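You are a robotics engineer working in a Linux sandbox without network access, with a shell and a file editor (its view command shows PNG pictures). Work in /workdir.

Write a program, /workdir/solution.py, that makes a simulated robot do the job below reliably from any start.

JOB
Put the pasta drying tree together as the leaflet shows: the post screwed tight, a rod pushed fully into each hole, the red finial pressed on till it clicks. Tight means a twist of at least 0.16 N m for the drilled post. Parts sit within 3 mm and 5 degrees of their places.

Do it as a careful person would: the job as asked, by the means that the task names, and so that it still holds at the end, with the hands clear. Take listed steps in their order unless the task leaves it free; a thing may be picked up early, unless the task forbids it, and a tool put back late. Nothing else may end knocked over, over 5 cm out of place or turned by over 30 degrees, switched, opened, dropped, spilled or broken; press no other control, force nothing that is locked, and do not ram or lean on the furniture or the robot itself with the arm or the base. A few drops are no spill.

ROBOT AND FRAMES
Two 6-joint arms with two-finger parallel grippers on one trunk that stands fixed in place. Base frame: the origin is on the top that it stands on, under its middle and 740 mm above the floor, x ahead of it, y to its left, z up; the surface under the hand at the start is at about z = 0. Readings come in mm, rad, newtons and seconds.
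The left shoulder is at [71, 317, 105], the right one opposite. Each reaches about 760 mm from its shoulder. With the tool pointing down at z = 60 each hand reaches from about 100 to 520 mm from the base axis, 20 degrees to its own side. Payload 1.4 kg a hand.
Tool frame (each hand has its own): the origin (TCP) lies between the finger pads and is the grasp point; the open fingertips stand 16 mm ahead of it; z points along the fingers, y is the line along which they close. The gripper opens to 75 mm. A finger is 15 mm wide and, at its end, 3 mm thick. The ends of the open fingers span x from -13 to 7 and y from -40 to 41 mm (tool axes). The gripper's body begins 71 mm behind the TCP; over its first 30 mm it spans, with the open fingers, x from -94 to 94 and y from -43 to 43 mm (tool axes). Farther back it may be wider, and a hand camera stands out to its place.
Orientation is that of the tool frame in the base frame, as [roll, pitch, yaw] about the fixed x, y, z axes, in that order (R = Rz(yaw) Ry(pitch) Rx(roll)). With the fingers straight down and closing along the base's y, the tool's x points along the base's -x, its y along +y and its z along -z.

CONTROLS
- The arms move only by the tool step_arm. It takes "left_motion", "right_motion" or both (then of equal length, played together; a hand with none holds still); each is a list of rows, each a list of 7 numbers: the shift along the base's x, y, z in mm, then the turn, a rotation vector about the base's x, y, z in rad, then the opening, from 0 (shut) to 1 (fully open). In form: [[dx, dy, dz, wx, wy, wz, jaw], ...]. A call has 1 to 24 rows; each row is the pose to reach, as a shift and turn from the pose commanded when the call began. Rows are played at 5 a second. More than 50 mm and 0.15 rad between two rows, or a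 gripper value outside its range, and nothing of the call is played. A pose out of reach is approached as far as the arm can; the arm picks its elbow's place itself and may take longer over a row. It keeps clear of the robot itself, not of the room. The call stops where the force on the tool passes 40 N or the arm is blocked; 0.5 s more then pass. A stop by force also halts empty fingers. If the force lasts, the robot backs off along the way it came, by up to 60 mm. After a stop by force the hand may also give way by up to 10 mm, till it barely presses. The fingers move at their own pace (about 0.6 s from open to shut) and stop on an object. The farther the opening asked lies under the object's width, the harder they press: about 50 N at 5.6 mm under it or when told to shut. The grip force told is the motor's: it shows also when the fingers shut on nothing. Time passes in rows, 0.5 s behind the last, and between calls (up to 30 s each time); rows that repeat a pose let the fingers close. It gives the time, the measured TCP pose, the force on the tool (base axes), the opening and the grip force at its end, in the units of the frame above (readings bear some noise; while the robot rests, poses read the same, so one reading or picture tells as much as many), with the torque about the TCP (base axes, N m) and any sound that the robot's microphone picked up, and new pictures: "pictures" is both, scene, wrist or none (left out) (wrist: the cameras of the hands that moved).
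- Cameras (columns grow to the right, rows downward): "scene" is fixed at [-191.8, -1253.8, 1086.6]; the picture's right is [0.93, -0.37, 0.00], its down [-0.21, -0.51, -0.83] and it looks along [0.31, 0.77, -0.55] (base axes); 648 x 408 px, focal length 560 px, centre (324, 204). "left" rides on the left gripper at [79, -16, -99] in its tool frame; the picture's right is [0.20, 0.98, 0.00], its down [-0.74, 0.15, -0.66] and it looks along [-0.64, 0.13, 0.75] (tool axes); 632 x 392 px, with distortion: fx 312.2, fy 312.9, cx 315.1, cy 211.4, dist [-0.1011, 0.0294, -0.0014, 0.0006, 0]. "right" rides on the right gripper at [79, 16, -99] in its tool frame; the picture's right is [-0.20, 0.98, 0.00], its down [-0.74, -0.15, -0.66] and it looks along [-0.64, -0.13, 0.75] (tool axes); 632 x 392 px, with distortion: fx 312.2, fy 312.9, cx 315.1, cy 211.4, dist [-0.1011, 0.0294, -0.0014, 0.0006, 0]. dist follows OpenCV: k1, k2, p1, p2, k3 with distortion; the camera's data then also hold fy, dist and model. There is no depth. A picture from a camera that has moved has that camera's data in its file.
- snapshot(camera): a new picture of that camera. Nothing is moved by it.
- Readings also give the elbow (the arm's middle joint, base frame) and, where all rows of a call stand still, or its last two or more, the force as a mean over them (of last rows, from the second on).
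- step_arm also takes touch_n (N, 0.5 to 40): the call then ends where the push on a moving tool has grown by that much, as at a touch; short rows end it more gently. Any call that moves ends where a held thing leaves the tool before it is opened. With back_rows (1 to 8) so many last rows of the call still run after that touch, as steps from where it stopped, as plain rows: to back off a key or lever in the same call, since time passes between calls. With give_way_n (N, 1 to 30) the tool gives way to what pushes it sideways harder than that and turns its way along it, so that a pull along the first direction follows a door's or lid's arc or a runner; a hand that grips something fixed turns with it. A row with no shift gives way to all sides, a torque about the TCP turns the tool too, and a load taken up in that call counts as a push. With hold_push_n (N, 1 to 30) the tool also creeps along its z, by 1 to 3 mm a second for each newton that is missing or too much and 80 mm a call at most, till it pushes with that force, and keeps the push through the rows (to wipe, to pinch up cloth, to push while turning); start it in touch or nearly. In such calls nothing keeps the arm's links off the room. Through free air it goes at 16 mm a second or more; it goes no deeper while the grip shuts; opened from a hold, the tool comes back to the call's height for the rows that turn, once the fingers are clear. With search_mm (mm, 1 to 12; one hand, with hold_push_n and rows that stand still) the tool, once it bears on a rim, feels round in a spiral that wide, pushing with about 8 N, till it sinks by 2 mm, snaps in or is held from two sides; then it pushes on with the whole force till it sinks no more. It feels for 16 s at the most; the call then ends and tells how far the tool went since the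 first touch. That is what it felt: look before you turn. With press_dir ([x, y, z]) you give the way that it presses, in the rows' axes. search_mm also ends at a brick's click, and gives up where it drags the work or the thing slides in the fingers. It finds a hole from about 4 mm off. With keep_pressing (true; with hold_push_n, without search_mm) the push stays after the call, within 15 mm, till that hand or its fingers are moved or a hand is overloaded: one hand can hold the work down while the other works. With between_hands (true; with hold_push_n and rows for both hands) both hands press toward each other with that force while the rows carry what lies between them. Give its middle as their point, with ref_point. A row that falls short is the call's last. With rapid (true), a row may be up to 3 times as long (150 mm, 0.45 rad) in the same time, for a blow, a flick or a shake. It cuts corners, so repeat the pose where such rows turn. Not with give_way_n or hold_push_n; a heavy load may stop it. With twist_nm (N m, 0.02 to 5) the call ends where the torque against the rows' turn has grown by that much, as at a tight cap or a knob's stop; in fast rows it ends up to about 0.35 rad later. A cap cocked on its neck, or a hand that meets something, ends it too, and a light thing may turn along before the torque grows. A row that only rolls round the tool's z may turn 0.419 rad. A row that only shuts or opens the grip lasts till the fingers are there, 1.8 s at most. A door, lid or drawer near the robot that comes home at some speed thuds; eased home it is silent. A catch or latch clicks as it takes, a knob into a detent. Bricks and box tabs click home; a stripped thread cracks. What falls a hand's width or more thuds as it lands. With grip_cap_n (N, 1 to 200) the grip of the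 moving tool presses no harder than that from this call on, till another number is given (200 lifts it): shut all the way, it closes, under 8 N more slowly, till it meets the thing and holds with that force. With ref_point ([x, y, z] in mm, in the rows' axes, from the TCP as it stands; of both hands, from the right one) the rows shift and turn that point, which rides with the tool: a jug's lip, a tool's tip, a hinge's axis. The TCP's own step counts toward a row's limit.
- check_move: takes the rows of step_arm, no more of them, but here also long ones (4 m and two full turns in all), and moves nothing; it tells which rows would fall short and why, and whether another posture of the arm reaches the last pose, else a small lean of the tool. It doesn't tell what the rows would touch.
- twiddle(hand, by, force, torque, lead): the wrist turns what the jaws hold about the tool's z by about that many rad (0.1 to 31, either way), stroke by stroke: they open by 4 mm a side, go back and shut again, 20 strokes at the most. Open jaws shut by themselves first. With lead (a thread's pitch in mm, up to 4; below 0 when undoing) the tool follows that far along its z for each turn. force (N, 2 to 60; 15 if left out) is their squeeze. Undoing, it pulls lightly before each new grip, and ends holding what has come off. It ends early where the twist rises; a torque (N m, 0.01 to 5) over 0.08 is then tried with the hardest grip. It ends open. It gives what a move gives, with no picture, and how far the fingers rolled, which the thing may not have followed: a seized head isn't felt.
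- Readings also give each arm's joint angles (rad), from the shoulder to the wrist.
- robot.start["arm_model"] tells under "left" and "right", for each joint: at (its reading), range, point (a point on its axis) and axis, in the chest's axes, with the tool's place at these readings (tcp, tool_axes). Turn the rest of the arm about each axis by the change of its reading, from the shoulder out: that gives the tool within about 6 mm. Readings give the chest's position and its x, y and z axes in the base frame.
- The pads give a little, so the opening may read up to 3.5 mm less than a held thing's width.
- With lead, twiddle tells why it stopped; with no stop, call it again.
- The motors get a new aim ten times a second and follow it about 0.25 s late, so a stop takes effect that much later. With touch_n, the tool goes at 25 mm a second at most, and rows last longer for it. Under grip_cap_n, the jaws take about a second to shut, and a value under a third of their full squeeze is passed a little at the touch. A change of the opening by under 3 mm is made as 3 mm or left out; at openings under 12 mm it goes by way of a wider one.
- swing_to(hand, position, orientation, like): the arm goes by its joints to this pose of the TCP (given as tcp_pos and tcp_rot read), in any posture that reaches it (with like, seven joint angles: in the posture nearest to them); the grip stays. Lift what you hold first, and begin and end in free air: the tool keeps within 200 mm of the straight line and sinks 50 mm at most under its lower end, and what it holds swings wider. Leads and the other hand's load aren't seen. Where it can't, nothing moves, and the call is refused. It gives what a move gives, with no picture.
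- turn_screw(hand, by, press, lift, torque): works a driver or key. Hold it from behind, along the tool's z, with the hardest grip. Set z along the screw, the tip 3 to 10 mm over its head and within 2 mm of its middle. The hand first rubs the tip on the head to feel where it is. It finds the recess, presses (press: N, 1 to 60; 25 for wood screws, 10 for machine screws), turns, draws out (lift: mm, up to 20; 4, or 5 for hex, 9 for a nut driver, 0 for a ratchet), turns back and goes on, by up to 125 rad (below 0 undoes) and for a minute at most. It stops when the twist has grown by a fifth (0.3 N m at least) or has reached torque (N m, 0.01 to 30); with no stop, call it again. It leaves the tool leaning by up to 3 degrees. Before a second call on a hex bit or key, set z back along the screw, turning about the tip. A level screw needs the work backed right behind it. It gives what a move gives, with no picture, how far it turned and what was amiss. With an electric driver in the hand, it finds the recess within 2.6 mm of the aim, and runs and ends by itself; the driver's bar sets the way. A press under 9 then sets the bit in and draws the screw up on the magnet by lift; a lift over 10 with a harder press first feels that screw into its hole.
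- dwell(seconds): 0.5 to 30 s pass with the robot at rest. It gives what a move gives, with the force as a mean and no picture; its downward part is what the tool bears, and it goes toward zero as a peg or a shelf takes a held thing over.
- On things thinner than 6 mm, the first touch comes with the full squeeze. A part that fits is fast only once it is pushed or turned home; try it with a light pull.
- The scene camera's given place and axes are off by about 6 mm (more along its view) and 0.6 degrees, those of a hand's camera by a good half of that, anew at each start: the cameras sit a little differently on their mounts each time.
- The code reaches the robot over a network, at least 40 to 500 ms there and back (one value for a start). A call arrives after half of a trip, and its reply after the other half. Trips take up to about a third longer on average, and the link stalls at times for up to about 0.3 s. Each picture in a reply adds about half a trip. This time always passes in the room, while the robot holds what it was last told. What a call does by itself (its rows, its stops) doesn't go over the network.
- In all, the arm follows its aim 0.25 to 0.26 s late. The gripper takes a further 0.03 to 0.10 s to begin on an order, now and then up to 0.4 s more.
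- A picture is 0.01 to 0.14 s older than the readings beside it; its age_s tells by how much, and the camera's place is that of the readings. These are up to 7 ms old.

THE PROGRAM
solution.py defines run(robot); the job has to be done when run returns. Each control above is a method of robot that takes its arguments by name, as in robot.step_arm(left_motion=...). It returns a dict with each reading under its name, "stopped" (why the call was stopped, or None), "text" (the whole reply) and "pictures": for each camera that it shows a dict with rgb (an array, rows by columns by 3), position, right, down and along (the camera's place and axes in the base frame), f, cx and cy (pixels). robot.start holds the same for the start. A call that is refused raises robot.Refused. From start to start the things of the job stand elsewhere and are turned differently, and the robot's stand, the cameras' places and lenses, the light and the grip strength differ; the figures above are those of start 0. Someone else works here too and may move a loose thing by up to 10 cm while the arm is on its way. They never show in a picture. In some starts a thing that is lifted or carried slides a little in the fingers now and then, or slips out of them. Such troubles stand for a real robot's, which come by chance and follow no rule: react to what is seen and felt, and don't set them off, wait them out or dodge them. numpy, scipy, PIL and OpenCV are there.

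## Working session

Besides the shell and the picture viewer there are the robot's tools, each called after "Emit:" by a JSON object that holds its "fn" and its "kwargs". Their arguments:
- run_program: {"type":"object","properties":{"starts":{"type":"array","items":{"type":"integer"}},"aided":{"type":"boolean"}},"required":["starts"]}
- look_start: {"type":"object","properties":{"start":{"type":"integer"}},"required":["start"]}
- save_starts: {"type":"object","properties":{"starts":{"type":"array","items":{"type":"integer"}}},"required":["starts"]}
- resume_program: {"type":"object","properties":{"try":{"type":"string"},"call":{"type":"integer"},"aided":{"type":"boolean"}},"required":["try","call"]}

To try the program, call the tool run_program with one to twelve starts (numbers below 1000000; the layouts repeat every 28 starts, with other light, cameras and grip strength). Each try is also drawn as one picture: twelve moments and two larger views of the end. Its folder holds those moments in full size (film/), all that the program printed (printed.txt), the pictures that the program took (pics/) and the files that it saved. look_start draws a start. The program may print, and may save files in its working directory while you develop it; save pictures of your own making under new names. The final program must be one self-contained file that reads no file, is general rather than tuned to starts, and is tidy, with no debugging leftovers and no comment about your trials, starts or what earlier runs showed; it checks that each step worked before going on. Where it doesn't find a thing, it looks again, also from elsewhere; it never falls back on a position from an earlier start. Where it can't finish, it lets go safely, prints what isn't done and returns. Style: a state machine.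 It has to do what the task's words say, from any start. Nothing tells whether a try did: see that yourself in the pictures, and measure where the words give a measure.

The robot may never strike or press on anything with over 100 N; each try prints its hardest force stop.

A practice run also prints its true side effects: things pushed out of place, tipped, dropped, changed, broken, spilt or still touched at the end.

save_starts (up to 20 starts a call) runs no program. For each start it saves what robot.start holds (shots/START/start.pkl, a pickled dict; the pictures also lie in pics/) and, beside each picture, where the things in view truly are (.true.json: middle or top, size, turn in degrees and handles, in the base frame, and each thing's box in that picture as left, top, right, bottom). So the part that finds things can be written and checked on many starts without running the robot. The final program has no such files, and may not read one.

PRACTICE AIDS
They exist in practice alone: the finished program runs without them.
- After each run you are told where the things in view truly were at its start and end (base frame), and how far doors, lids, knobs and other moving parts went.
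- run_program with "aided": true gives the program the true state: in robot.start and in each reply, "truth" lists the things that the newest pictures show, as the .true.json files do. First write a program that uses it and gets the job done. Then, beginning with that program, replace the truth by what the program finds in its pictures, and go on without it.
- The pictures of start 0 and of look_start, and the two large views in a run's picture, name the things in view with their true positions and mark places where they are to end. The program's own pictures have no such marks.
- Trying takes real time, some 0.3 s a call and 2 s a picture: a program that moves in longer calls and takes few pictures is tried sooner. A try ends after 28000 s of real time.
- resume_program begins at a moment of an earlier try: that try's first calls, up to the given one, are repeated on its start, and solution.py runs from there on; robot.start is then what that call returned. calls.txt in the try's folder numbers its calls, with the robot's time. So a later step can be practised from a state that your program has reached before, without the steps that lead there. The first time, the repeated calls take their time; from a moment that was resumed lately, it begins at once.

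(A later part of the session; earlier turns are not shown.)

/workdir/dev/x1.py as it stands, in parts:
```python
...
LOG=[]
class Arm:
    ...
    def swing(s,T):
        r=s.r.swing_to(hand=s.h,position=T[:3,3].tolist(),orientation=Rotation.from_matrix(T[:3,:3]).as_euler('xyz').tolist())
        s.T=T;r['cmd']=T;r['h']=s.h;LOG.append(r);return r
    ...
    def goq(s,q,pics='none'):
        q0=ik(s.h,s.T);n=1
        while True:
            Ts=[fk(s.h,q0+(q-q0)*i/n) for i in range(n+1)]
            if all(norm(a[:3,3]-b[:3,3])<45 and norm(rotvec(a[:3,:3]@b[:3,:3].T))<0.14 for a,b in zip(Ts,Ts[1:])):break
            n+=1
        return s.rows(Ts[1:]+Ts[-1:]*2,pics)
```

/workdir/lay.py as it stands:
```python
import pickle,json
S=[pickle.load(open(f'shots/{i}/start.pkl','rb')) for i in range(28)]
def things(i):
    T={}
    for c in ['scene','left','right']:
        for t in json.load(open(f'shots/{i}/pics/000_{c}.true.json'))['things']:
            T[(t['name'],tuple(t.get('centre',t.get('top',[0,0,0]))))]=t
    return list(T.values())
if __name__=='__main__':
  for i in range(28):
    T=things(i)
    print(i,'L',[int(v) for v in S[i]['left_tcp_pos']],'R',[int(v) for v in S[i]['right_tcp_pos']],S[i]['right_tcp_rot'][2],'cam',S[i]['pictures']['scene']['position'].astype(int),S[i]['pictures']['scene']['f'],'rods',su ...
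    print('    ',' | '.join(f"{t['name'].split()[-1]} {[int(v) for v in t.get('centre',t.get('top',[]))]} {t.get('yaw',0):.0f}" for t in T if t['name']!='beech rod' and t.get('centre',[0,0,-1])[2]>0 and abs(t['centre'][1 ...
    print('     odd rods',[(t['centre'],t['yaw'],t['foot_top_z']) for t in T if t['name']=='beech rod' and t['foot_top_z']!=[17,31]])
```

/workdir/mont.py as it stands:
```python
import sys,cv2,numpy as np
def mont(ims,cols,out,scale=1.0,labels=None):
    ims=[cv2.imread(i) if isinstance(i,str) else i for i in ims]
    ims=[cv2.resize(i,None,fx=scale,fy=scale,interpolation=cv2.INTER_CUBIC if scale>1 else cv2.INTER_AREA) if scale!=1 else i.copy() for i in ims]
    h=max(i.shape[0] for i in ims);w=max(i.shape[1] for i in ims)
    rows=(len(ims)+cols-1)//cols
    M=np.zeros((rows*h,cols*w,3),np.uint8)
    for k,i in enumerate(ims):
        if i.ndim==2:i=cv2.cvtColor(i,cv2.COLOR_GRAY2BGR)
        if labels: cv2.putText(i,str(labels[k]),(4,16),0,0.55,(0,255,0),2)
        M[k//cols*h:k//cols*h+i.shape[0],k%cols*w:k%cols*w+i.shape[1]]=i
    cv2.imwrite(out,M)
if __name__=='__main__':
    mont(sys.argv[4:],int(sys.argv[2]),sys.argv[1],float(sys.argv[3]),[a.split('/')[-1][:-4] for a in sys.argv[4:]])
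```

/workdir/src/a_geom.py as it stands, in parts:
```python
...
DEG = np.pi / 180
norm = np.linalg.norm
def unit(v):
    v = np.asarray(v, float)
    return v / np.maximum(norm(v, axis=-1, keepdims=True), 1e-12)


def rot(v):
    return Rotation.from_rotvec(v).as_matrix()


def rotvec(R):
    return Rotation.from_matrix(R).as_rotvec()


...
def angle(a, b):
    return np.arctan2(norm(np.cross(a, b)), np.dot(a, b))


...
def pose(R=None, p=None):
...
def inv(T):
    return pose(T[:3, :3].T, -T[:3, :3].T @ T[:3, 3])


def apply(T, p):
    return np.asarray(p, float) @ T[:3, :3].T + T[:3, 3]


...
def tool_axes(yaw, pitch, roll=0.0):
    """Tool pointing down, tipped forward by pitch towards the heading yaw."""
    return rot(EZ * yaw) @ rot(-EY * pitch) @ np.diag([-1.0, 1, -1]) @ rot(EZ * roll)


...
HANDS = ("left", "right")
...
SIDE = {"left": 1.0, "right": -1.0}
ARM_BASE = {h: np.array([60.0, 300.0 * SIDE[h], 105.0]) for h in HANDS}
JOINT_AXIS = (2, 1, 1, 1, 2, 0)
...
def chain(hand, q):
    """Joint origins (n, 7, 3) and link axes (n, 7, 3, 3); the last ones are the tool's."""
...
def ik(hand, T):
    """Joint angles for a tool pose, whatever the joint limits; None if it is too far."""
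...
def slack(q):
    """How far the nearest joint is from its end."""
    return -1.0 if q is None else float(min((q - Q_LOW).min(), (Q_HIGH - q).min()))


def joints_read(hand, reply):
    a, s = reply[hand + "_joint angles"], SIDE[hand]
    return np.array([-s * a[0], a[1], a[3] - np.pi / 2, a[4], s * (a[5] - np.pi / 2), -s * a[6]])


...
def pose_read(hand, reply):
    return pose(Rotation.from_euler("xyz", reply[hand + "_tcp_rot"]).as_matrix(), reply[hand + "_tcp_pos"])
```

```bash
cd /workdir
cat > dev/guard.py <<'E'

def _guard(seconds):
    import os, signal, sys, threading, traceback
    def late(*a):
        raise KeyboardInterrupt('watchdog')
    try:
        signal.signal(signal.SIGALRM, late); signal.alarm(int(seconds))
    except Exception as e:
        print('no alarm', e)
    def kill():
        print('WATCHDOG kill')
        for f in sys._current_frames().values(): print(''.join(traceback.format_stack(f)))
        sys.stdout.flush(); os._exit(1)
    t = threading.Timer(seconds + 60, kill); t.daemon = True; t.start()
E
cat src/a_geom.py dev/x1.py dev/guard.py > solution.py; cat >> solution.py <<'E'
def run(robot):
    import time
    _guard(600);t0=time.time()
    LOG.append(robot.start)
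    rng=np.random.default_rng(1)
    try:
        A={h:Arm(robot,h) for h in HANDS}
        home={h:pose(tool_axes(0,40*DEG),[340,300*SIDE[h],250]) for h in HANDS}
        for h in HANDS: A[h].swing(home[h])
        for h in HANDS:
            a=A[h];n=0
            for trial in range(20000):
                if n>=40:break
                T=pose(tool_axes(rng.uniform(-80,80)*DEG,rng.uniform(0,85)*DEG,rng.uniform(-100,100)*DEG*(n%2)),[rng.uniform(180,480),SIDE[h]*rng.uniform(0,500),rng.uniform(130,330)])
                q=ik(h,T)
                if slack(q)<0.1:continue
                al=T[:3,:3]@[-.64,.13*SIDE[h],.75];cp=apply(T,[79,0,-99])
                if angle(al,np.array([600,0,50])-cp)>40*DEG:continue
                q0=ik(h,a.T)
                P,F=chain(h,np.linspace(q0,q,20))
                cam=P[:,6]+F[:,6]@np.array([79,0,-99.])
                if P[:,3:,2].min()<125 or cam[:,2].min()<120 or P[:,6,0].max()>520 or norm(P[:,3:,:2],axis=-1).min()<170 or norm(cam[:,:2]-ARM_BASE[h][:2],axis=-1).min()<130 or q[1]<-0.8:continue
                a.goq(q,'both' if n%8==0 else 'wrist');n+=1
            print(h,n,trial,time.time()-t0)
            a.goq(ik(h,pose(tool_axes(-SIDE[h]*30*DEG,40*DEG),[380,150*SIDE[h],200])))
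            q=ik(h,a.T)
            for k in [1,2,3,4,5,6,7,8,9,10,9,8,7,6,5,4,3,2,1,0,-1,-2,-3,-4,-3,-2,-1,0,1,2,3,4,5,6]:
                a.goq(q+0.004*k,'wrist' if h=='right' and k%2==0 else 'none')
            a.goq(ik(h,home[h]))
            print(h,time.time()-t0)
    finally:
        pickle.dump(LOG,open('log.pkl','wb'))
E
cat > dev/mock0.py <<'E'
import sys,pickle,os
sys.path.insert(0,'/workdir')
import solution
class M:
    Refused=RuntimeError
    start=pickle.load(open('/workdir/runs/004_start1/log.pkl','rb'))[0]
    n=0
    def __getattr__(s,k):
        def f(**a):
            M.n+=1;r=dict(s.start);r['pictures']={};return r
        return f
os.chdir('/tmp');solution.run(M());print('calls',M.n)
E
timeout 100 python3 dev/mock0.py
```

```text
left 40 250 0.127610445022583
left 0.14163947105407715
right 40 280 0.33026885986328125
right 0.3428993225097656
calls 155
```

Emit:
{"fn": "run_program", "kwargs": {"starts": [1,3,9,25], "aided": true}}

```text
start 1: the program ran to its end; ended at 334 s after 155 calls; force stops 0; side effects: none; picture: runs/006_start1/film.png
truly, at the start (base frame, mm): pasta tree foot middle [341.0, 202.0, 20.0], turned -113.0 degrees; beech rod middle [384.0, 428.0, 24.0], turned -9.0 degrees; beech rod middle [391.0, 473.0, 24.0], turned -9.0 degrees; beech rod middle [397.0, 517.0, 24.0], turned -9.0 degrees; beech rod middle [404.0, 562.0, 24.0], turned -9.0 degrees; beech rod middle [411.0, 606.0, 24.0], turned -9.0 degrees; beech rod middle [350.0, -96.0, 24.0], turned 0.0 degrees; beech rod middle [350.0, -141.0, 24.0], turned 0.0 degrees; beech rod middle [350.0, -186.0, 24.0], turned 0.0 degrees; beech rod middle [350.0, -231.0, 24.0], turned 0.0 degrees; drilled post middle [393.0, -29.0, 35.0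], turned -90.0 degrees; red finial middle [577.0, 451.0, 26.0], turned -4.0 degrees; right rod board middle [390.0, -125.0, 18.0], turned -90.0 degrees; left rod board middle [438.0, 520.0, 12.0], turned -99.0 degrees; pasta tree leaflet middle [675.0, -166.0, 133.0], turned -91.0 degrees
truly, at the end (base frame, mm): pasta tree foot middle [341.0, 202.0, 20.0], turned -113.0 degrees; beech rod middle [384.0, 428.0, 24.0], turned -9.0 degrees; beech rod middle [391.0, 473.0, 24.0], turned -9.0 degrees; beech rod middle [397.0, 517.0, 24.0], turned -9.0 degrees; beech rod middle [404.0, 562.0, 24.0], turned -9.0 degrees; beech rod middle [411.0, 606.0, 24.0], turned -9.0 degrees; beech rod middle [350.0, -96.0, 24.0], turned 0.0 degrees; beech rod middle [350.0, -141.0, 24.0], turned 0.0 degrees; beech rod middle [350.0, -186.0, 24.0], turned 0.0 degrees; beech rod middle [350.0, -231.0, 24.0], turned 0.0 degrees; drilled post middle [393.0, -29.0, 35.0], turned -90.0 degrees; red finial middle [577.0, 451.0, 26.0], turned -4.0 degrees; right rod board middle [390.0, -125.0, 18.0], turned -90.0 degrees; left rod board middle [438.0, 520.0, 12.0], turned -99.0 degrees; yellow t-shirt middle [598.0, 199.0, 32.0], its own corners (two of the hem, then the upper outer ends) [[519.0, 195.0, 1.0], [591.0, 203.0, 1.0], [647.0, 101.0, 1.0], [543.0, 276.0, 1.0]], the middle of its top edge [682.0, 177.0, 5.0], 21% lying open; pasta tree leaflet middle [675.0, -166.0, 133.0], turned -91.0 degrees
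left 40 250 104.75237560272217
left 137.0658941268921
right 40 280 242.8081774711609
right 283.60502219200134

start 3: the program ran to its end; ended at 339 s after 155 calls; force stops 0; side effects: none; picture: runs/006_start3/film.png
truly, at the start (base frame, mm): pasta tree foot middle [363.0, 230.0, 20.0], turned 2.0 degrees; beech rod middle [311.0, 414.0, 24.0], turned 0.0 degrees; beech rod middle [451.0, 445.0, 14.0], turned 92.0 degrees; beech rod middle [311.0, 504.0, 24.0], turned 0.0 degrees; beech rod middle [311.0, 549.0, 24.0], turned 0.0 degrees; beech rod middle [311.0, 594.0, 24.0], turned 0.0 degrees; beech rod middle [323.0, -93.0, 24.0], turned 2.0 degrees; beech rod middle [324.0, -138.0, 24.0], turned 2.0 degrees; beech rod middle [326.0, -183.0, 24.0], turned 2.0 degrees; beech rod middle [327.0, -228.0, 24.0], turned 2.0 degrees; drilled post middle [364.0, -25.0, 35.0], turned -88.0 degrees; red finial middle [578.0, 444.0, 18.0], turned -135.0 degrees; right rod board middle [364.0, -121.0, 18.0], turned -88.0 degrees; yellow t-shirt middle [598.0, 199.0, 32.0], its own corners (two of the hem, then the upper outer ends) [[519.0, 195.0, 1.0], [591.0, 203.0, 1.0], [647.0, 101.0, 1.0], [543.0, 276.0, 1.0]], the middle of its top edge [682.0, 177.0, 5.0], 21% lying open; left rod board middle [351.0, 514.0, 12.0], turned -90.0 degrees; pasta tree leaflet middle [665.0, -150.0, 133.0], turned -96.0 degrees
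truly, at the end (base frame, mm): pasta tree foot middle [363.0, 230.0, 20.0], turned 2.0 degrees; beech rod middle [311.0, 414.0, 24.0], turned 0.0 degrees; beech rod middle [451.0, 445.0, 14.0], turned 92.0 degrees; beech rod middle [311.0, 504.0, 24.0], turned 0.0 degrees; beech rod middle [311.0, 549.0, 24.0], turned 0.0 degrees; beech rod middle [311.0, 594.0, 24.0], turned 0.0 degrees; beech rod middle [323.0, -93.0, 24.0], turned 2.0 degrees; beech rod middle [326.0, -183.0, 24.0], turned 2.0 degrees; beech rod middle [327.0, -228.0, 24.0], turned 2.0 degrees; drilled post middle [364.0, -25.0, 35.0], turned -88.0 degrees; red finial middle [578.0, 444.0, 18.0], turned -135.0 degrees; right rod board middle [364.0, -121.0, 18.0], turned -88.0 degrees; left rod board middle [351.0, 514.0, 12.0], turned -90.0 degrees; yellow t-shirt middle [598.0, 199.0, 32.0], its own corners (two of the hem, then the upper outer ends) [[519.0, 195.0, 1.0], [591.0, 203.0, 1.0], [647.0, 101.0, 1.0], [543.0, 276.0, 1.0]], the middle of its top edge [682.0, 177.0, 5.0], 21% lying open; pasta tree leaflet middle [665.0, -150.0, 133.0], turned -96.0 degrees
left 40 250 104.38545060157776
left 135.9388132095337
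right 40 280 241.3980095386505
right 282.91031098365784

start 9: the program ran to its end; ended at 327 s after 155 calls; force stops 0; side effects: none; picture: runs/006_start9/film.png
truly, at the start (base frame, mm): pasta tree foot middle [299.0, 198.0, 20.0], turned 78.0 degrees; beech rod middle [346.0, 402.0, 24.0], turned 2.0 degrees; beech rod middle [345.0, 447.0, 24.0], turned 2.0 degrees; beech rod middle [344.0, 492.0, 24.0], turned 2.0 degrees; beech rod middle [343.0, 537.0, 24.0], turned 2.0 degrees; beech rod middle [290.0, 599.0, 14.0], turned 164.0 degrees; beech rod middle [302.0, -96.0, 24.0], turned 0.0 degrees; beech rod middle [302.0, -141.0, 24.0], turned 0.0 degrees; beech rod middle [303.0, -186.0, 24.0], turned 0.0 degrees; beech rod middle [303.0, -231.0, 24.0], turned 0.0 degrees; drilled post middle [346.0, -30.0, 35.0], turned -90.0 degrees; red finial middle [524.0, 403.0, 26.0], turned -53.0 degrees; right rod board middle [342.0, -125.0, 18.0], turned -90.0 degrees; left rod board middle [384.0, 503.0, 12.0], turned -88.0 degrees; pasta tree leaflet middle [630.0, -180.0, 133.0], turned -90.0 degrees; right draining board middle [565.0, -230.0, -191.0], turned -90.0 degrees
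truly, at the end (base frame, mm): pasta tree foot middle [299.0, 198.0, 20.0], turned 78.0 degrees; beech rod middle [345.0, 447.0, 24.0], turned 2.0 degrees; beech rod middle [344.0, 492.0, 24.0], turned 2.0 degrees; beech rod middle [343.0, 537.0, 24.0], turned 2.0 degrees; beech rod middle [290.0, 599.0, 14.0], turned 164.0 degrees; beech rod middle [302.0, -96.0, 24.0], turned 0.0 degrees; beech rod middle [302.0, -141.0, 24.0], turned 0.0 degrees; beech rod middle [303.0, -186.0, 24.0], turned 0.0 degrees; beech rod middle [303.0, -231.0, 24.0], turned 0.0 degrees; drilled post middle [346.0, -30.0, 35.0], turned -90.0 degrees; red finial middle [524.0, 403.0, 26.0], turned -53.0 degrees; right rod board middle [342.0, -125.0, 18.0], turned -90.0 degrees; yellow t-shirt middle [548.0, 199.0, 32.0], its own corners (two of the hem, then the upper outer ends) [[469.0, 195.0, 1.0], [541.0, 203.0, 1.0], [597.0, 101.0, 1.0], [493.0, 276.0, 1.0]], the middle of its top edge [632.0, 177.0, 5.0], 21% lying open; left rod board middle [384.0, 503.0, 12.0], turned -88.0 degrees; pasta tree leaflet middle [630.0, -180.0, 133.0], turned -90.0 degrees
left 40 250 105.39529156684875
left 136.89263796806335
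right 40 280 242.47604727745056
right 283.01042580604553

start 25: the program ran to its end; ended at 327 s after 155 calls; force stops 0; side effects: none; picture: runs/006_start25/film.png
truly, at the start (base frame, mm): pasta tree foot middle [334.0, 225.0, 20.0], turned 152.0 degrees; beech rod middle [387.0, 428.0, 24.0], turned -6.0 degrees; beech rod middle [392.0, 472.0, 24.0], turned -6.0 degrees; beech rod middle [396.0, 517.0, 24.0], turned -6.0 degrees; beech rod middle [401.0, 562.0, 24.0], turned -6.0 degrees; beech rod middle [405.0, 607.0, 24.0], turned -6.0 degrees; beech rod middle [307.0, -91.0, 24.0], turned 0.0 degrees; beech rod middle [306.0, -136.0, 24.0], turned 0.0 degrees; beech rod middle [306.0, -181.0, 24.0], turned 0.0 degrees; beech rod middle [305.0, -226.0, 24.0], turned 0.0 degrees; drilled post middle [351.0, -25.0, 35.0], turned -90.0 degrees; red finial middle [557.0, 469.0, 26.0], turned 139.0 degrees; right rod board middle [346.0, -121.0, 18.0], turned -90.0 degrees; left rod board middle [437.0, 522.0, 12.0], turned -96.0 degrees; pasta tree leaflet middle [681.0, -136.0, 133.0], turned -91.0 degrees
truly, at the end (base frame, mm): pasta tree foot middle [334.0, 225.0, 20.0], turned 152.0 degrees; beech rod middle [387.0, 428.0, 24.0], turned -6.0 degrees; beech rod middle [392.0, 472.0, 24.0], turned -6.0 degrees; beech rod middle [396.0, 517.0, 24.0], turned -6.0 degrees; beech rod middle [401.0, 562.0, 24.0], turned -6.0 degrees; beech rod middle [405.0, 607.0, 24.0], turned -6.0 degrees; beech rod middle [307.0, -91.0, 24.0], turned 0.0 degrees; beech rod middle [306.0, -136.0, 24.0], turned 0.0 degrees; beech rod middle [306.0, -181.0, 24.0], turned 0.0 degrees; beech rod middle [305.0, -226.0, 24.0], turned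 0.0 degrees; drilled post middle [351.0, -25.0, 35.0], turned -90.0 degrees; red finial middle [557.0, 469.0, 26.0], turned 139.0 degrees; right rod board middle [346.0, -121.0, 18.0], turned -90.0 degrees; left rod board middle [437.0, 522.0, 12.0], turned -96.0 degrees; yellow t-shirt middle [598.0, 199.0, 32.0], its own corners (two of the hem, then the upper outer ends) [[519.0, 195.0, 1.0], [591.0, 203.0, 1.0], [647.0, 101.0, 1.0], [543.0, 276.0, 1.0]], the middle of its top edge [682.0, 177.0, 5.0], 21% lying open; pasta tree leaflet middle [681.0, -136.0, 133.0], turned -91.0 degrees
left 40 250 105.94737982749939
left 137.42802739143372
right 40 280 247.59020328521729
right 289.3152210712433
```

```bash
cd /workdir
cat > dev/an1.py <<'E'
exec(open('src/a_geom.py').read())
import pickle
np.set_printoptions(precision=1,suppress=True,linewidth=160)
for s in [1,3,9,25]:
  L=pickle.load(open(f'runs/006_start{s}/log.pkl','rb'))[1:]
  for h in HANDS:
    R=[r for r in L if r['h']==h]
    qc=np.array([ik(h,r['cmd']) for r in R]);qr=np.array([joints_read(h,r) for r in R])
    e=(qr-qc)[1:41]*1000;d=np.diff(qc,axis=0)[:40]
    print(s,h,'up',np.array([e[d[:,j]>.08,j].mean() for j in range(6)]),'dn',np.array([e[d[:,j]<-.08,j].mean() for j in range(6)]),'sd',np.array([e[d[:,j]>.08,j].std() for j in range(6)]))
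    if s==1 and h=='right':
      for i in range(41,len(R)-1): print(round((qc[i,0]-qc[41,0])*1000),(qr[i]-qc[41])*1000,R[i].get(h+'_mean force'),R[i][h+'_ft_torque'])
E
python3 dev/an1.py
```

```text
1 left up [-3.8 -9.9 -7.5 -8.  -8.4 -8.7] dn [ 4.4  6.2 13.1  8.1 10.3  8.2] sd [2.2 3.3 4.2 2.  4.  3.3]
1 right up [ -4.4 -10.8  -7.7  -7.9  -8.7  -7.7] dn [ 4.4  7.8 11.1  8.7  7.4  9.2] sd [2.6 4.3 2.9 5.8 2.9 3.6]
0 [ 6.2 -6.2 -2.5  4.2 -3.2 -9.1] [-0.6, 0.54, 1.73] [-0.02, -0.01, 0.05]
-114 [ -110.8    38.8  -283.5   501.2  -207.2 -1417.1] [-4.27, -1.14, -4.06] [0.11, -0.04, 0.0]
-110 [ -107.8    38.8  -283.5   501.2  -210.2 -1417.1] [-0.04, -0.44, 1.13] [0.03, 0.02, 0.01]
-106 [ -105.8    40.8  -282.5   503.2  -210.2 -1417.1] [0.43, -0.43, 1.81] [0.01, -0.02, 0.02]
-102 [ -103.8    47.8  -282.5   507.2  -207.2 -1416.1] [-0.97, -1.16, 0.15] [-0.02, -0.07, -0.01]
-98 [ -100.8    56.8  -278.5   515.2  -205.2 -1414.1] [-0.15, -1.35, 0.21] [-0.01, -0.08, -0.06]
-94 [  -94.8    58.8  -278.5   519.2  -204.2 -1412.1] [0.48, -0.97, 1.61] [-0.04, -0.04, -0.02]
-90 [  -91.8    59.8  -273.5   521.2  -197.2 -1410.1] [-0.07, -1.16, 0.53] [-0.04, -0.07, 0.03]
-86 [  -89.8    68.8  -270.5   528.2  -191.2 -1403.1] [0.43, -0.62, 0.9] [-0.03, -0.07, 0.01]
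-82 [  -84.8    72.8  -268.5   529.2  -188.2 -1398.1] [0.84, 0.02, 2.02] [-0.03, -0.06, 0.02]
-78 [  -79.8    73.8  -259.5   533.2  -188.2 -1393.1] [-0.84, -1.88, 0.03] [0.0, -0.09, 0.05]
-74 [  -77.8    77.8  -256.5   534.2  -176.2 -1393.1] [1.33, -0.15, 2.15] [-0.04, -0.02, 0.04]
-78 [  -79.8    77.8  -257.5   538.2  -177.2 -1395.1] [0.06, -0.12, 0.3] [0.03, 0.02, -0.01]
-82 [  -80.8    77.8  -257.5   538.2  -179.2 -1393.1] [-2.45, -0.88, -3.13] [0.01, -0.02, 0.03]
-86 [  -82.8    77.8  -257.5   536.2  -184.2 -1393.1] [-0.07, 0.15, -0.56] [-0.02, 0.05, 0.04]
-90 [  -87.8    77.8  -259.5   536.2  -183.2 -1400.1] [-1.55, 0.63, -2.73] [0.05, 0.04, -0.02]
-94 [  -89.8    75.8  -263.5   533.2  -193.2 -1400.1] [-0.49, 0.85, -2.2] [0.0, 0.07, -0.03]
-98 [  -98.8    73.8  -273.5   531.2  -193.2 -1405.1] [0.08, 1.34, -1.45] [0.03, 0.11, 0.01]
-102 [  -98.8    70.8  -275.5   529.2  -197.2 -1410.1] [0.94, 1.06, -1.21] [0.02, 0.1, 0.0]
-106 [ -100.8    61.8  -275.5   521.2  -204.2 -1410.1] [1.64, 1.62, -0.27] [0.0, 0.11, 0.02]
-110 [ -103.8    61.8  -280.5   517.2  -205.2 -1417.1] [0.49, 1.36, -1.45] [0.05, 0.06, -0.01]
-114 [ -105.8    58.8  -283.5   514.2  -212.2 -1417.1] [-0.42, 0.71, -2.85] [0.03, 0.07, -0.02]
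-118 [ -112.8    47.8  -290.5   503.2  -214.2 -1424.1] [1.43, 1.98, -0.19] [0.0, 0.08, 0.04]
-122 [ -115.8    45.8  -294.5   503.2  -223.2 -1426.1] [1.11, 0.71, -1.18] [0.05, 0.03, 0.03]
-126 [ -119.8    44.8  -296.5   498.2  -224.2 -1433.1] [1.31, 0.78, -0.86] [0.02, 0.07, -0.02]
-130 [ -122.8    42.8  -301.5   496.2  -231.2 -1437.1] [-0.01, 0.8, -2.54] [0.05, 0.03, -0.05]
-126 [ -122.8    40.8  -301.5   496.2  -228.2 -1435.1] [2.9, 1.13, 1.17] [-0.01, 0.07, 0.01]
-122 [ -119.8    40.8  -301.5   498.2  -230.2 -1435.1] [-0.26, -0.81, -1.35] [-0.03, -0.04, 0.02]
-118 [ -119.8    42.8  -301.5   498.2  -223.2 -1435.1] [-0.6, -0.1, -0.38] [-0.02, -0.03, -0.02]
-114 [ -114.8    40.8  -299.5   498.2  -224.2 -1431.1] [-0.05, -1.67, 0.97] [-0.01, -0.05, 0.03]
-110 [ -114.8    42.8  -296.5   503.2  -214.2 -1430.1] [1.09, -0.39, 1.97] [-0.01, -0.04, 0.01]
-106 [ -107.8    45.8  -290.5   505.2  -210.2 -1423.1] [0.16, -0.59, 1.9] [-0.05, -0.02, 0.05]
-102 [ -101.8    52.8  -287.5   512.2  -210.2 -1421.1] [0.03, -1.01, 0.54] [-0.04, -0.07, 0.03]
-98 [ -100.8    52.8  -280.5   514.2  -205.2 -1414.1] [1.44, -0.62, 2.53] [0.0, -0.06, 0.05]
-94 [  -96.8    56.8  -275.5   519.2  -197.2 -1410.1] [-1.11, -1.07, 0.1] [-0.03, -0.1, 0.04]
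-90 [  -91.8    63.8  -273.5   522.2  -197.2 -1407.1] [-0.41, -1.78, 0.07] [0.0, -0.03, 0.02]
3 left up [-4.3 -9.6 -7.4 -7.2 -6.3 -8.4] dn [ 4.   6.9 11.9  7.6  6.8  7.3] sd [3.3 3.2 3.2 4.  2.6 2.7]
3 right up [-2.7 -9.8 -9.2 -6.3 -8.4 -4.6] dn [ 3.3  7.6 12.3  9.7  5.9  6.5] sd [2.9 3.6 3.2 5.7 3.4 4.5]
9 left up [ -4.6 -10.9  -7.5  -8.1  -8.1  -7. ] dn [ 5.3  7.5 12.5  8.6  7.9  8. ] sd [2.7 2.2 4.  4.5 3.  3.8]
9 right up [ -5.4  -8.5  -9.4  -9.2 -10.3  -6.7] dn [ 5.3  7.9 12.2  9.2  9.5  7.2] sd [2.4 3.5 3.9 4.8 3.5 3.9]
25 left up [-4.2 -8.8 -7.1 -8.9 -7.3 -5.9] dn [ 6.3  6.5 12.7 13.   6.9  7.5] sd [3.4 5.4 6.2 5.8 3.7 5.6]
25 right up [-4.7 -9.3 -6.5 -9.5 -8.8 -5.6] dn [ 6.   6.5 12.8  8.   9.1  8.7] sd [6.8 5.  5.9 6.7 4.1 5.4]
```

```bash
cd /workdir; cat > dev/sfm.py <<'E'
exec(open('src/a_geom.py').read())
import pickle,sys,time
import scipy.sparse as sp
np.set_printoptions(precision=2,suppress=True,linewidth=160)
cv2.setNumThreads(1)
s=sys.argv[1]
L=pickle.load(open(f'runs/006_start{s}/log.pkl','rb'))
V=[]
for i,r in enumerate(L):
    for h in HANDS:
        if h in r['pictures'] and (i==0 or r['h']==h):
            p=r['pictures'][h];V.append(dict(i=i,h=h,p=p,q=joints_read(h,r),T=pose_read(h,r),C=pose(Rotation.from_matrix(np.column_stack([p['right'],p['down'],p['along']])).as_matrix(),p['position']),cmd=r.get('cmd')))
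mask={}
for h in HANDS:
    st=np.array([v['p']['rgb'] for v in V if v['h']==h][:41]).astype(np.float32)
    sat=(st.max(-1)-st.min(-1))
    m=(np.percentile(sat,80,axis=0)<28).astype(np.uint8);m[:140]=0
    mask[h]=(1-cv2.dilate(cv2.morphologyEx(m,cv2.MORPH_CLOSE,np.ones((15,15))),np.ones((15,15))))*255
sift=cv2.SIFT_create(900,contrastThreshold=0.015)
for v in V:
    p=v['p'];k,d=sift.detectAndCompute(cv2.cvtColor(p['rgb'],cv2.COLOR_RGB2GRAY),mask[v['h']])
    K=np.array([[p['f'],0,p['cx']],[0,p['fy'],p['cy']],[0,0,1]])
    v['px']=np.array([a.pt for a in k])-0.25
    v['u']=cv2.undistortPoints(v['px'][:,None],K,p['dist'])[:,0]
    v['d']=np.sqrt(d/d.sum(1,keepdims=True))
par={}
def find(a):
    while par.setdefault(a,a)!=a: par[a]=par[par[a]];a=par[a]
    return a
for a in range(len(V)):
    for b in range(a):
        A,B=V[a],V[b]
        if A['C'][:3,2]@B['C'][:3,2]<0.5:continue
        S=A['d']@B['d'].T;j=S.argmax(1);i=np.arange(len(j));best=S[i,j];mut=S.argmax(0)[j]==i;S[i,j]=0
        ok=mut&((1-best)<0.55*(1-S.max(1)));i,j=i[ok],j[ok]
        if len(i)<14:continue
        ra=unit(np.c_[A['u'][i],np.ones(len(i))]@A['C'][:3,:3].T);rb=unit(np.c_[B['u'][j],np.ones(len(i))]@B['C'][:3,:3].T)
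        t=unit(A['C'][:3,3]-B['C'][:3,3]);ok=abs(np.cross(ra,rb)@t)<0.12;i,j=i[ok],j[ok]
        if len(i)<14:continue
        E,m=cv2.findEssentialMat(A['u'][i],B['u'][j],np.eye(3),cv2.RANSAC,0.99,1.2/312,200)
        if m is None or m.sum()<13:continue
        for x,y in zip(i[m[:,0]>0],j[m[:,0]>0]): par[find((a,x))]=find((b,y))
tr={}
for k in list(par):tr.setdefault(find(k),[]).append(k)
tr=[t for t in tr.values() if len(t)>=3 and len({a for a,_ in t})==len(t)]
C=np.array([v['C'] for v in V]);C0=C.copy()
def tri():
    X=[]
    for t in tr:
        o=np.array([C[a,:3,3] for a,_ in t]);d=unit([C[a,:3,:3]@[*V[a]['u'][i],1] for a,i in t])
        best=None
        Z=np.geomspace(120,5000,60);P=o[0]+Z[:,None]*d[0]
        e=norm(unit(P[:,None]-o)-d,axis=-1).sum(1);X.append(P[e.argmin()])
    return np.array(X)
ci=np.array([a for t in tr for a,_ in t]);pi=np.array([k for k,t in enumerate(tr) for _ in t]);U=np.array([V[a]['u'][i] for t in tr for a,i in t])
hi=np.array([HANDS.index(v['h']) for v in V])[ci]
print(len(V),'views',len(tr),'tracks',len(ci),'obs')
I=np.zeros((2,5));n=len(V)
def skew(v):
    z=0*v[:,0];return np.stack([z,-v[:,2],v[:,1],v[:,2],z,-v[:,0],-v[:,1],v[:,0],z],1).reshape(-1,3,3)
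for it,sc in enumerate([30]*3+[10]*4+[4]*4+[2]*6+[0.7]*14):
    if it in(0,7,13):X=tri()
    R=C[ci,:3,:3];P=np.einsum('nji,nj->ni',R,X[pi]-C[ci,:3,3]);z=np.maximum(P[:,2],30)
    r2=(U**2).sum(1,keepdims=True)
    JI=np.stack([U,U*0+[1,0],U*0+[0,1],U*r2,U*[0,1]],2)*312
    r=(P[:,:2]/z[:,None]-U)*312+np.einsum('nij,nj->ni',JI,I[hi])
    w=1/np.sqrt(1+(r**2).sum(1)/sc**2)*(P[:,2]>30)/0.4
    D=np.zeros((len(z),2,3));D[:,0,0]=D[:,1,1]=312/z;D[:,:,2]=-312*P[:,:2]/z[:,None]**2;D*=w[:,None,None]
    JX=D@R.transpose(0,2,1);JC=np.concatenate([-JX,JX@skew(X[pi]-C[ci,:3,3]),JI*w[:,None,None]],2)
    rows=np.arange(2*len(z)).reshape(-1,2,1)
    cols=np.c_[ci[:,None]*6+np.arange(6),6*n+hi[:,None]*5+np.arange(5)][:,None,:]
    A=sp.csr_matrix((JC.ravel(),(np.broadcast_to(rows,JC.shape).ravel(),np.broadcast_to(cols,JC.shape).ravel())),shape=(2*len(z),6*n+10))
    B=sp.csr_matrix((JX.ravel(),(np.broadcast_to(rows,JX.shape).ravel(),np.broadcast_to((pi[:,None]*3+np.arange(3))[:,None,:],JX.shape).ravel())))
    rr=(r*w[:,None]).ravel()
    Hp=np.zeros((len(X),3,3));np.add.at(Hp,pi,JX.transpose(0,2,1)@JX);Hp+=np.eye(3)*(30/norm(X-[200,0,250],axis=1)**2)[:,None,None]
    Hi=sp.block_diag(np.linalg.inv(Hp),'csr');W=A.T@B
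    pw=np.r_[np.tile([1/15]*3+[1/0.06]*3,n),[1e4 if it<15 else 30]*10]**2
    e=np.r_[np.c_[C[:,:3,3]-C0[:,:3,3],Rotation.from_matrix(C[:,:3,:3]@C0[:,:3,:3].transpose(0,2,1)).as_rotvec()].ravel(),I.ravel()]
    H=(A.T@A-W@Hi@W.T).toarray()+np.diag(pw);g=A.T@rr-W@(Hi@(B.T@rr))+pw*e
    d=-np.linalg.solve(H,g);dX=-(Hi@(B.T@rr+W.T@d)).reshape(-1,3)
    I+=d[6*n:].reshape(2,5);d=d[:6*n].reshape(-1,6);C[:,:3,3]+=d[:,:3];C[:,:3,:3]=rot(d[:,3:])@C[:,:3,:3];X+=dX
print('median res',np.median(norm(r,axis=1)),'intr',I*312)
good=norm(r,axis=1)<1.2
for k,v in enumerate(V):
    v['Ct']=C[k];v['n']=int(good[ci==k].sum());v['H']=H[6*k:6*k+6,6*k:6*k+6]
    for key in('p','d','u','px'):v.pop(key)
print([v['n'] for v in V])
pickle.dump((V,X,I),open(f'dev/sfm{s}.pkl','wb'))
E
export OMP_NUM_THREADS=1; time ( (timeout 250 python3 dev/sfm.py 1; timeout 250 python3 dev/sfm.py 3) & (timeout 250 python3 dev/sfm.py 9; timeout 250 python3 dev/sfm.py 25); wait)
```

```text
99 views 2694 tracks 20103 obs
median res 0.29979775958096166 intr [[ 1.29 -0.51 -0.66  0.47  0.07]
 [ 1.2  -0.44 -0.25  0.61 -0.06]]
[0, 31, 191, 86, 205, 208, 149, 48, 115, 114, 100, 217, 49, 146, 128, 100, 195, 176, 128, 206, 85, 121, 160, 153, 164, 211, 118, 25, 50, 192, 94, 110, 206, 222, 125, 117, 196, 132, 107, 56, 201, 233, 183, 155, 94, 110, 206, 177, 109, 162, 149, 171, 100, 187, 218, 157, 204, 178, 211, 179, 161, 69, 197, 144, 156, 128, 195, 189, 100, 189, 174, 161, 147, 187, 43, 161, 109, 197, 189, 209, 138, 160, 298, 331, 294, 298, 308, 312, 282, 312, 296, 308, 289, 306, 313, 305, 282, 327, 295]
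99 views 2663 tracks 21551 obs
median res 0.3014825931694371 intr [[ 1.04 -0.44 -0.69  0.47  0.07]
 [ 1.15 -0.27 -0.27  0.53 -0.02]]
[4, 38, 204, 159, 266, 252, 241, 81, 171, 216, 193, 255, 35, 198, 199, 149, 214, 238, 206, 317, 123, 175, 240, 268, 188, 254, 184, 49, 73, 217, 154, 138, 234, 242, 147, 145, 253, 171, 182, 110, 214, 257, 182, 175, 73, 126, 201, 209, 91, 152, 159, 173, 91, 211, 192, 138, 199, 200, 179, 170, 142, 81, 169, 154, 155, 102, 160, 218, 121, 200, 159, 162, 127, 232, 48, 112, 119, 202, 198, 180, 143, 163, 271, 270, 264, 256, 275, 276, 275, 262, 260, 252, 277, 282, 288, 275, 275, 275, 277]
99 views 2615 tracks 22218 obs
median res 0.29742065581298005 intr [[ 0.96 -0.57 -0.79  0.4   0.04]
 [ 1.06 -0.56 -0.45  0.47  0.04]]
[9, 36, 214, 186, 264, 221, 165, 60, 178, 215, 184, 260, 47, 239, 209, 159, 242, 223, 176, 277, 129, 126, 187, 213, 197, 245, 140, 29, 49, 263, 166, 154, 257, 224, 142, 138, 283, 149, 149, 73, 221, 253, 192, 209, 110, 139, 204, 214, 155, 165, 197, 181, 116, 212, 215, 112, 232, 240, 173, 187, 144, 91, 177, 160, 159, 109, 194, 202, 119, 218, 161, 150, 152, 226, 79, 122, 131, 229, 194, 212, 146, 197, 311, 309, 293, 295, 295, 289, 294, 285, 286, 313, 282, 276, 277, 279, 286, 311, 309]
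99 views 2622 tracks 20657 obs
median res 0.2991255411147719 intr [[ 1.2  -0.57 -0.8   0.52  0.11]
 [ 1.19 -0.52 -0.37  0.62  0.11]]
[16, 40, 191, 120, 206, 203, 159, 35, 153, 141, 133, 200, 20, 127, 154, 109, 175, 184, 119, 248, 101, 116, 156, 194, 141, 190, 114, 29, 45, 185, 121, 122, 184, 215, 83, 137, 244, 121, 134, 79, 209, 196, 178, 181, 70, 123, 243, 255, 92, 159, 181, 180, 105, 175, 222, 142, 242, 223, 189, 182, 150, 55, 201, 177, 162, 111, 180, 226, 128, 210, 187, 138, 177, 217, 55, 90, 111, 209, 192, 200, 141, 176, 295, 320, 289, 287, 308, 295, 292, 272, 306, 301, 299, 313, 311, 305, 301, 311, 312]
real	0m48.111s
user	1m33.064s
sys	0m1.398s
```

```bash
cd /workdir; cat > dev/an2.py <<'E'
exec(open('src/a_geom.py').read())
import pickle,sys
np.set_printoptions(precision=1,suppress=True,linewidth=170)
def grav(h,q):
    P,F=chain(h,q)
    coms=[(1,0.5*(P[:,1]+P[:,2]),1.2),(2,0.5*(P[:,2]+P[:,3]),0.85),(3,0.3*P[:,3]+0.7*P[:,4],0.46),(4,P[:,4]+F[:,4,:,0]*35,0.35),(5,P[:,4]+F[:,5]@[80,0,-10.],0.5)]
    tau=np.zeros((len(P),6))
    for j,k in enumerate(JOINT_AXIS):
        for l,c,m in coms:
            if l>=j: tau[:,j]+=(np.cross(c-P[:,j],[0,0,-9.81e-3*m])*F[:,j,:,k]).sum(1)
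    return tau
def fit(s,use,verbose=True):
    V,X,I=pickle.load(open(f'dev/sfm{s}.pkl','rb'))
    V=[v for v in V[2:84] if v['n']>75]
    D={}
    for h in HANDS:
        W=[v for v in V if v['h']==h]
        M=np.mean([inv(v['T'])@v['C'] for v in W],0);M[:3,:3]=Rotation.from_matrix(M[:3,:3]).as_matrix()
        q=np.array([ik(h,v['C']@inv(M)) for v in W]);lag=np.array([ik(h,v['cmd']) for v in W])-q
        D[h]=(q,grav(h,q),lag,np.array([v['Ct'] for v in W]),M)
    names=['off','mount']+use
    def res(x,raw=False):
        out=[];pr=[]
        for k,h in enumerate(HANDS):
            q,tau,lag,Ct,M=D[h];p=dict(zip(names,x[7:].reshape(2,-1,6)[k]))
            z=np.zeros(6)
            dq=p['off']+p.get('flex',z)*tau+p.get('sgn',z)*np.tanh(tau/[1,.2,.2,.03,.03,.01])+p.get('dir',z)*np.clip(lag/0.005,-1,1)+p.get('gain',z)*q+p.get('cos',z)*(np.cos(q)-1)+p.get('s2',z)*np.sin(2*q)+p.get('c2',z)*(np.cos(2*q)-1)
            P,F=chain(h,q+dq/1000)
            Mm=M@pose(rot(p['mount'][3:]/1000),p['mount'][:3])
            c=P[:,6]+F[:,6]@Mm[:3,3];R=F[:,6]@Mm[:3,:3]
            if 'len' in p: c=c+np.einsum('j,njk->nk',p['len']/1000,P[:,1:]-P[:,:-1])
            if 'base' in p:
                Rb=rot(p['base'][3:]/1000);c=(c-ARM_BASE[h])@Rb.T+ARM_BASE[h]+p['base'][:3];R=Rb@R
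            G=rot(x[3:6]/1000)
            ct=(Ct[:,:3,3]-[250,0,250])@G.T*(1+x[6]/1000)+x[:3]+[250,0,250]
            out.append(np.c_[ct-c,Rotation.from_matrix(G@Ct[:,:3,:3]@R.transpose(0,2,1)).as_rotvec()*1000])
            pr+= [p[n]/({'mount':[3,3,3,6,6,6],'base':[5,5,5,20,20,20],'len':10}.get(n,100)) for n in names]
        out=np.vstack(out)
        if raw:return out
        return np.r_[(out/[.7,.7,.7,2,2,2]).ravel(),np.ravel(pr)]
    x0=np.zeros(7+12*len(names));r=least_squares(res,x0,loss='soft_l1',max_nfev=30)
    print(s,use,'raw',res(x0,True).std(0),'rms',res(r.x,True).std(0))
    if verbose:
        print('  gauge',r.x[:7])
        for i,n in enumerate(names):print('  ',n,r.x[7:].reshape(2,-1,6)[0,i],r.x[7:].reshape(2,-1,6)[1,i])
if __name__=='__main__':
  for u in [[],['flex'],['flex','sgn'],['flex','sgn','dir'],['flex','sgn','dir','gain'],['flex','sgn','dir','gain','cos'],['flex','sgn','dir','base','len']]: fit(1,u,False)
  for s in [1,3]: fit(s,['flex','sgn','dir','gain','cos','base','len'])
E
OMP_NUM_THREADS=1 timeout 500 python3 dev/an2.py
```

```text
1 [] raw [ 4.5  3.3  6.8 20.2 17.3 26.3] rms [0.7 0.7 0.6 2.4 1.9 2.8]
1 ['flex'] raw [ 4.5  3.3  6.8 20.2 17.3 26.3] rms [0.7 0.6 0.5 1.3 1.2 2.7]
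1 ['flex', 'sgn'] raw [ 4.5  3.3  6.8 20.2 17.3 26.3] rms [0.7 0.6 0.5 1.3 1.1 2.6]
1 ['flex', 'sgn', 'dir'] raw [ 4.5  3.3  6.8 20.2 17.3 26.3] rms [0.6 0.4 0.5 1.  1.  1.6]
1 ['flex', 'sgn', 'dir', 'gain'] raw [ 4.5  3.3  6.8 20.2 17.3 26.3] rms [0.5 0.3 0.4 0.9 1.  1.2]
1 ['flex', 'sgn', 'dir', 'gain', 'cos'] raw [ 4.5  3.3  6.8 20.2 17.3 26.3] rms [0.5 0.3 0.4 0.9 1.  1.2]
1 ['flex', 'sgn', 'dir', 'base', 'len'] raw [ 4.5  3.3  6.8 20.2 17.3 26.3] rms [0.4 0.3 0.3 0.8 0.8 1.6]
1 ['flex', 'sgn', 'dir', 'gain', 'cos', 'base', 'len'] raw [ 4.5  3.3  6.8 20.2 17.3 26.3] rms [0.3 0.3 0.3 0.7 0.7 1.1]
  gauge [ -0.9 -10.9  -1.7 -28.8   3.4  -4.3  -6. ]
   off [-35.3  -2.5   2.  -26.3  11.6 -70.9] [-12.8  -2.9  -3.   15.7 -41.5 -17.3]
   mount [-2.1 -3.  -3.3  2.7  0.3  1.3] [-1.4  4.2 -1.4 -0.  -2.5 -1.2]
   flex [  0.    2.2   0.5   7.5   8.8 -16.4] [  0.    2.2   0.9   9.4   2.2 -94.1]
   sgn [ -0.   -0.8   1.9 -26.2   1.7   0. ] [-0.  -2.7 -3.   1.5  1.4  0.8]
   dir [-2.8 -0.5 -0.5 -0.5 -0.9 -0.8] [-3.1 -0.4 -0.2 -0.2 -0.8 -0.7]
   gain [-3.9 -9.9  0.3 -1.8 -0.2 -1.9] [-2.9 -8.2  0.8  0.5 -4.2 -2.7]
   cos [ 2.8 -1.3  1.9 -5.  -0.5 -0.8] [ 1.1  3.2  0.9 -3.5  0.2 -0.2]
   base [-0.2  0.4  1.5 -8.5 -1.  -1.3] [ 0.2 -0.4 -1.5 -5.5  1.2 -0.5]
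   len [-0.4 -2.3  1.   1.   0.   0.8] [-0.2 -1.5 -3.6  0.6 -0.  -5.9]
3 ['flex', 'sgn', 'dir', 'gain', 'cos', 'base', 'len'] raw [ 4.9  7.1  8.9 42.7 16.7 12.9] rms [0.4 0.4 0.4 0.8 0.8 1.3]
  gauge [-9.5 -6.8  0.3 -6.4 46.9  5.  13. ]
   off [-27.9 -19.7   4.8  13.1  15.6 -18.1] [-21.4  -1.5  -5.9  79.5  15.  -46.2]
   mount [ 0.5  1.1 -8.9  3.4 -3.9 -3.8] [ 0.  -1.2 -1.2 -3.5 -1.2 -1.4]
   flex [  0.    3.7  -0.7   3.1   0.3 -27.1] [  0.    1.2   1.9   7.4   3.6 -70.5]
   sgn [-0.   8.   4.8 13.1  0.8  0.4] [ 0.  -1.7 -5.9  0.9  1.9 -0.5]
   dir [-2.8 -1.  -0.5 -0.4 -0.2 -0.3] [-3.5 -0.9 -0.3 -0.  -0.8 -0.4]
   gain [ -3.1 -24.7  -4.6  -4.7  -5.5  -2.7] [-1.6 -1.8 -0.1 -1.7 -3.1 -2.7]
   cos [ 0.3  0.5 -2.3 -3.8 -1.8 -0.2] [ 1.8  3.3 -1.2 -5.5 -0.7  0.9]
   base [-0.2 -0.3  1.3 -5.2 -3.5 -1.1] [ 0.2  0.3 -1.3 -7.5  3.9 -0.8]
   len [-0.1  2.4 -0.  -3.8 -0.  -5.2] [ 0.4 -1.3 -2.6 -1.1 -0.   0.5]
```

```bash
cd /workdir; cat > dev/an3.py <<'E'
exec(open('dev/an2.py').read().split('def fit')[0])
np.set_printoptions(precision=2,suppress=True,linewidth=170)
D={}
SS=[1,3,9,25]
for s in SS:
    V,X,I=pickle.load(open(f'dev/sfm{s}.pkl','rb'))
    V=[v for v in V[2:84] if v['n']>75]
    for h in HANDS:
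        W=[v for v in V if v['h']==h]
        M=np.mean([inv(v['T'])@v['C'] for v in W],0);M[:3,:3]=Rotation.from_matrix(M[:3,:3]).as_matrix()
        q=np.array([ik(h,v['C']@inv(M)) for v in W]);lag=np.array([ik(h,v['cmd']) for v in W])-q
        D[s,h]=(q,grav(h,q),lag,np.array([v['Ct'] for v in W]),M,chain(h,q)[1])
        if s in(1,3):print(h,M[:3,3],rotvec(M[:3,:3])*1000,np.std([inv(v['T'])@v['C'] for v in W],0)[:3,3],(q-[v['q'] for v in W]).std(0)*1000)
def go(feat,names):
    def res(x,raw=False):
        out=[];pr=[];c=x[31*4:]
        for a,s in enumerate(SS):
          y=x[31*a:31*a+31]
          for k,h in enumerate(HANDS):
            q,tau,lag,Ct,M,F0=D[s,h];off,m=y[7:].reshape(2,2,6)[k]
            P,F=chain(h,q+(off+feat(c,q,tau,np.clip(lag/0.005,-1,1),F0))/1000)
            Mm=M@pose(rot(m[3:]/1000),m[:3]);cc=P[:,6]+F[:,6]@Mm[:3,3];R=F[:,6]@Mm[:3,:3]
            G=rot(y[3:6]/1000);ct=(Ct[:,:3,3]-[250,0,250])@G.T*(1+y[6]/1000)+y[:3]+[250,0,250]
            out.append(np.c_[ct-cc,Rotation.from_matrix(G@Ct[:,:3,:3]@R.transpose(0,2,1)).as_rotvec()*1000]);pr.append(m/[3,3,3,6,6,6])
        out=np.vstack(out)
        return out if raw else np.r_[(out/[.5,.5,.5,1,1,1]).ravel(),np.ravel(pr),c/30]
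    r=least_squares(res,np.zeros(124+len(names)),loss='soft_l1',max_nfev=8,x_scale=100)
    print(res(r.x,True).std(0),dict(zip(names,r.x[124:].round(2).tolist())))
    return r.x
def f1(c,q,tau,d,F):
    z=0*q
    z[:,0]=c[0]*d[:,0];z[:,1]=c[1]*tau[:,1]+c[2]*np.tanh(tau[:,1]/.3);z[:,2]=c[3]*tau[:,2];z[:,3]=c[4]*tau[:,3]+c[5]*np.tanh(tau[:,3]/.05);z[:,4]=c[6]*tau[:,4]+c[7]*np.tanh(tau[:,4]/.05)+c[8]*d[:,4]*(abs(tau[:,4])<.05)
    z[:,5]=c[9]*F[:,5,2,1]+c[10]*F[:,5,2,2]+c[11]*np.tanh(F[:,5,2,1]/.15)+c[12]*d[:,5]
    z[:,1:5]+=c[13]*d[:,1:5]
    return z
x=go(f1,'d1 f2 s2 f3 f4 s4 f5 s5 d5 y6 z6 s6 d6 dall'.split())
print(x[:124].reshape(4,31)[:,7:].reshape(8,12).round(1));print(x[:124].reshape(4,31)[:,:7])
print(np.vstack([d[1] for d in D.values()]).min(0),np.vstack([d[1] for d in D.values()]).max(0))
E
OMP_NUM_THREADS=1 timeout 500 python3 dev/an3.py
```

```text
left [ 79.11 -16.38 -98.47] [-598.6  -487.35 1303.48] [0.36 0.38 0.18] [1.37 1.24 1.44 1.11 0.96 1.13]
right [ 79.9   16.47 -99.56] [-514.3  -632.11 1690.79] [0.34 0.37 0.18] [1.07 1.16 1.71 1.67 0.85 1.14]
left [ 78.71 -15.79 -97.82] [-599.64 -487.47 1304.8 ] [0.29 0.35 0.19] [1.05 1.12 1.52 1.12 0.99 1.11]
right [ 79.02  15.7  -99.74] [-515.81 -632.87 1690.29] [0.55 0.33 0.3 ] [1.31 1.7  2.59 2.31 1.31 1.15]
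[1.93 1.9  5.18 4.59 2.9  2.51] {'d1': -3.03, 'f2': 0.87, 's2': -0.02, 'f3': 2.26, 'f4': 4.79, 's4': 1.88, 'f5': 6.57, 's5': 2.89, 'd5': -0.93, 'y6': -0.41, 'z6': 2.41, 's6': -0.84, 'd6': -0.59, 'dall': -0.53}
[[-12.1  -8.5 -19.5 -21.4   6.2 -29.2  -7.5  -3.1  -4.    2.8  20.5 -18.9]
 [ -3.5   3.1   2.5   4.2 -38.1  -8.5  -2.2   4.2  -0.2  -1.4   2.1  -8.8]
 [ -9.8  -4.1   4.3  12.5  10.7  -4.3  -0.9   0.9 -10.1   1.7   1.9  -4. ]
 [ -7.3   8.8  24.1  29.3  11.6 -22.7  -3.8  -0.8   2.1  -5.8  12.1 -18.3]
 [ -0.2   0.1   3.8   7.1   3.1  32.7   5.4   4.5   0.9  -0.1 -20.7  23.6]
 [ 21.7  -6.4 -14.6 -23.4 -15.2  -1.4   2.   -1.7  -9.2   4.7   3.8   1.3]
 [  5.9   9.6  12.6  18.5   5.9  26.9   3.6  -8.4   5.5   2.8 -18.1  18.9]
 [ 21.1  -2.8 -10.2 -14.6 -20.8  11.6   3.1   2.2  -6.4   4.   -6.1   9.2]]
[[ -2.11  -7.15  -0.96 -12.85   1.32   7.09  -3.11]
 [ -6.53  -3.12  -7.14   1.43  37.39  16.51  13.24]
 [ -2.86   4.77   1.07   4.88  -9.74 -12.15  11.24]
 [ -2.46   4.39   2.25   3.62  12.34 -12.03   1.68]]
[ 0.    0.4   4.03 -0.06 -0.45 -0.05] [0.   8.19 5.48 1.27 0.33 0.05]
```

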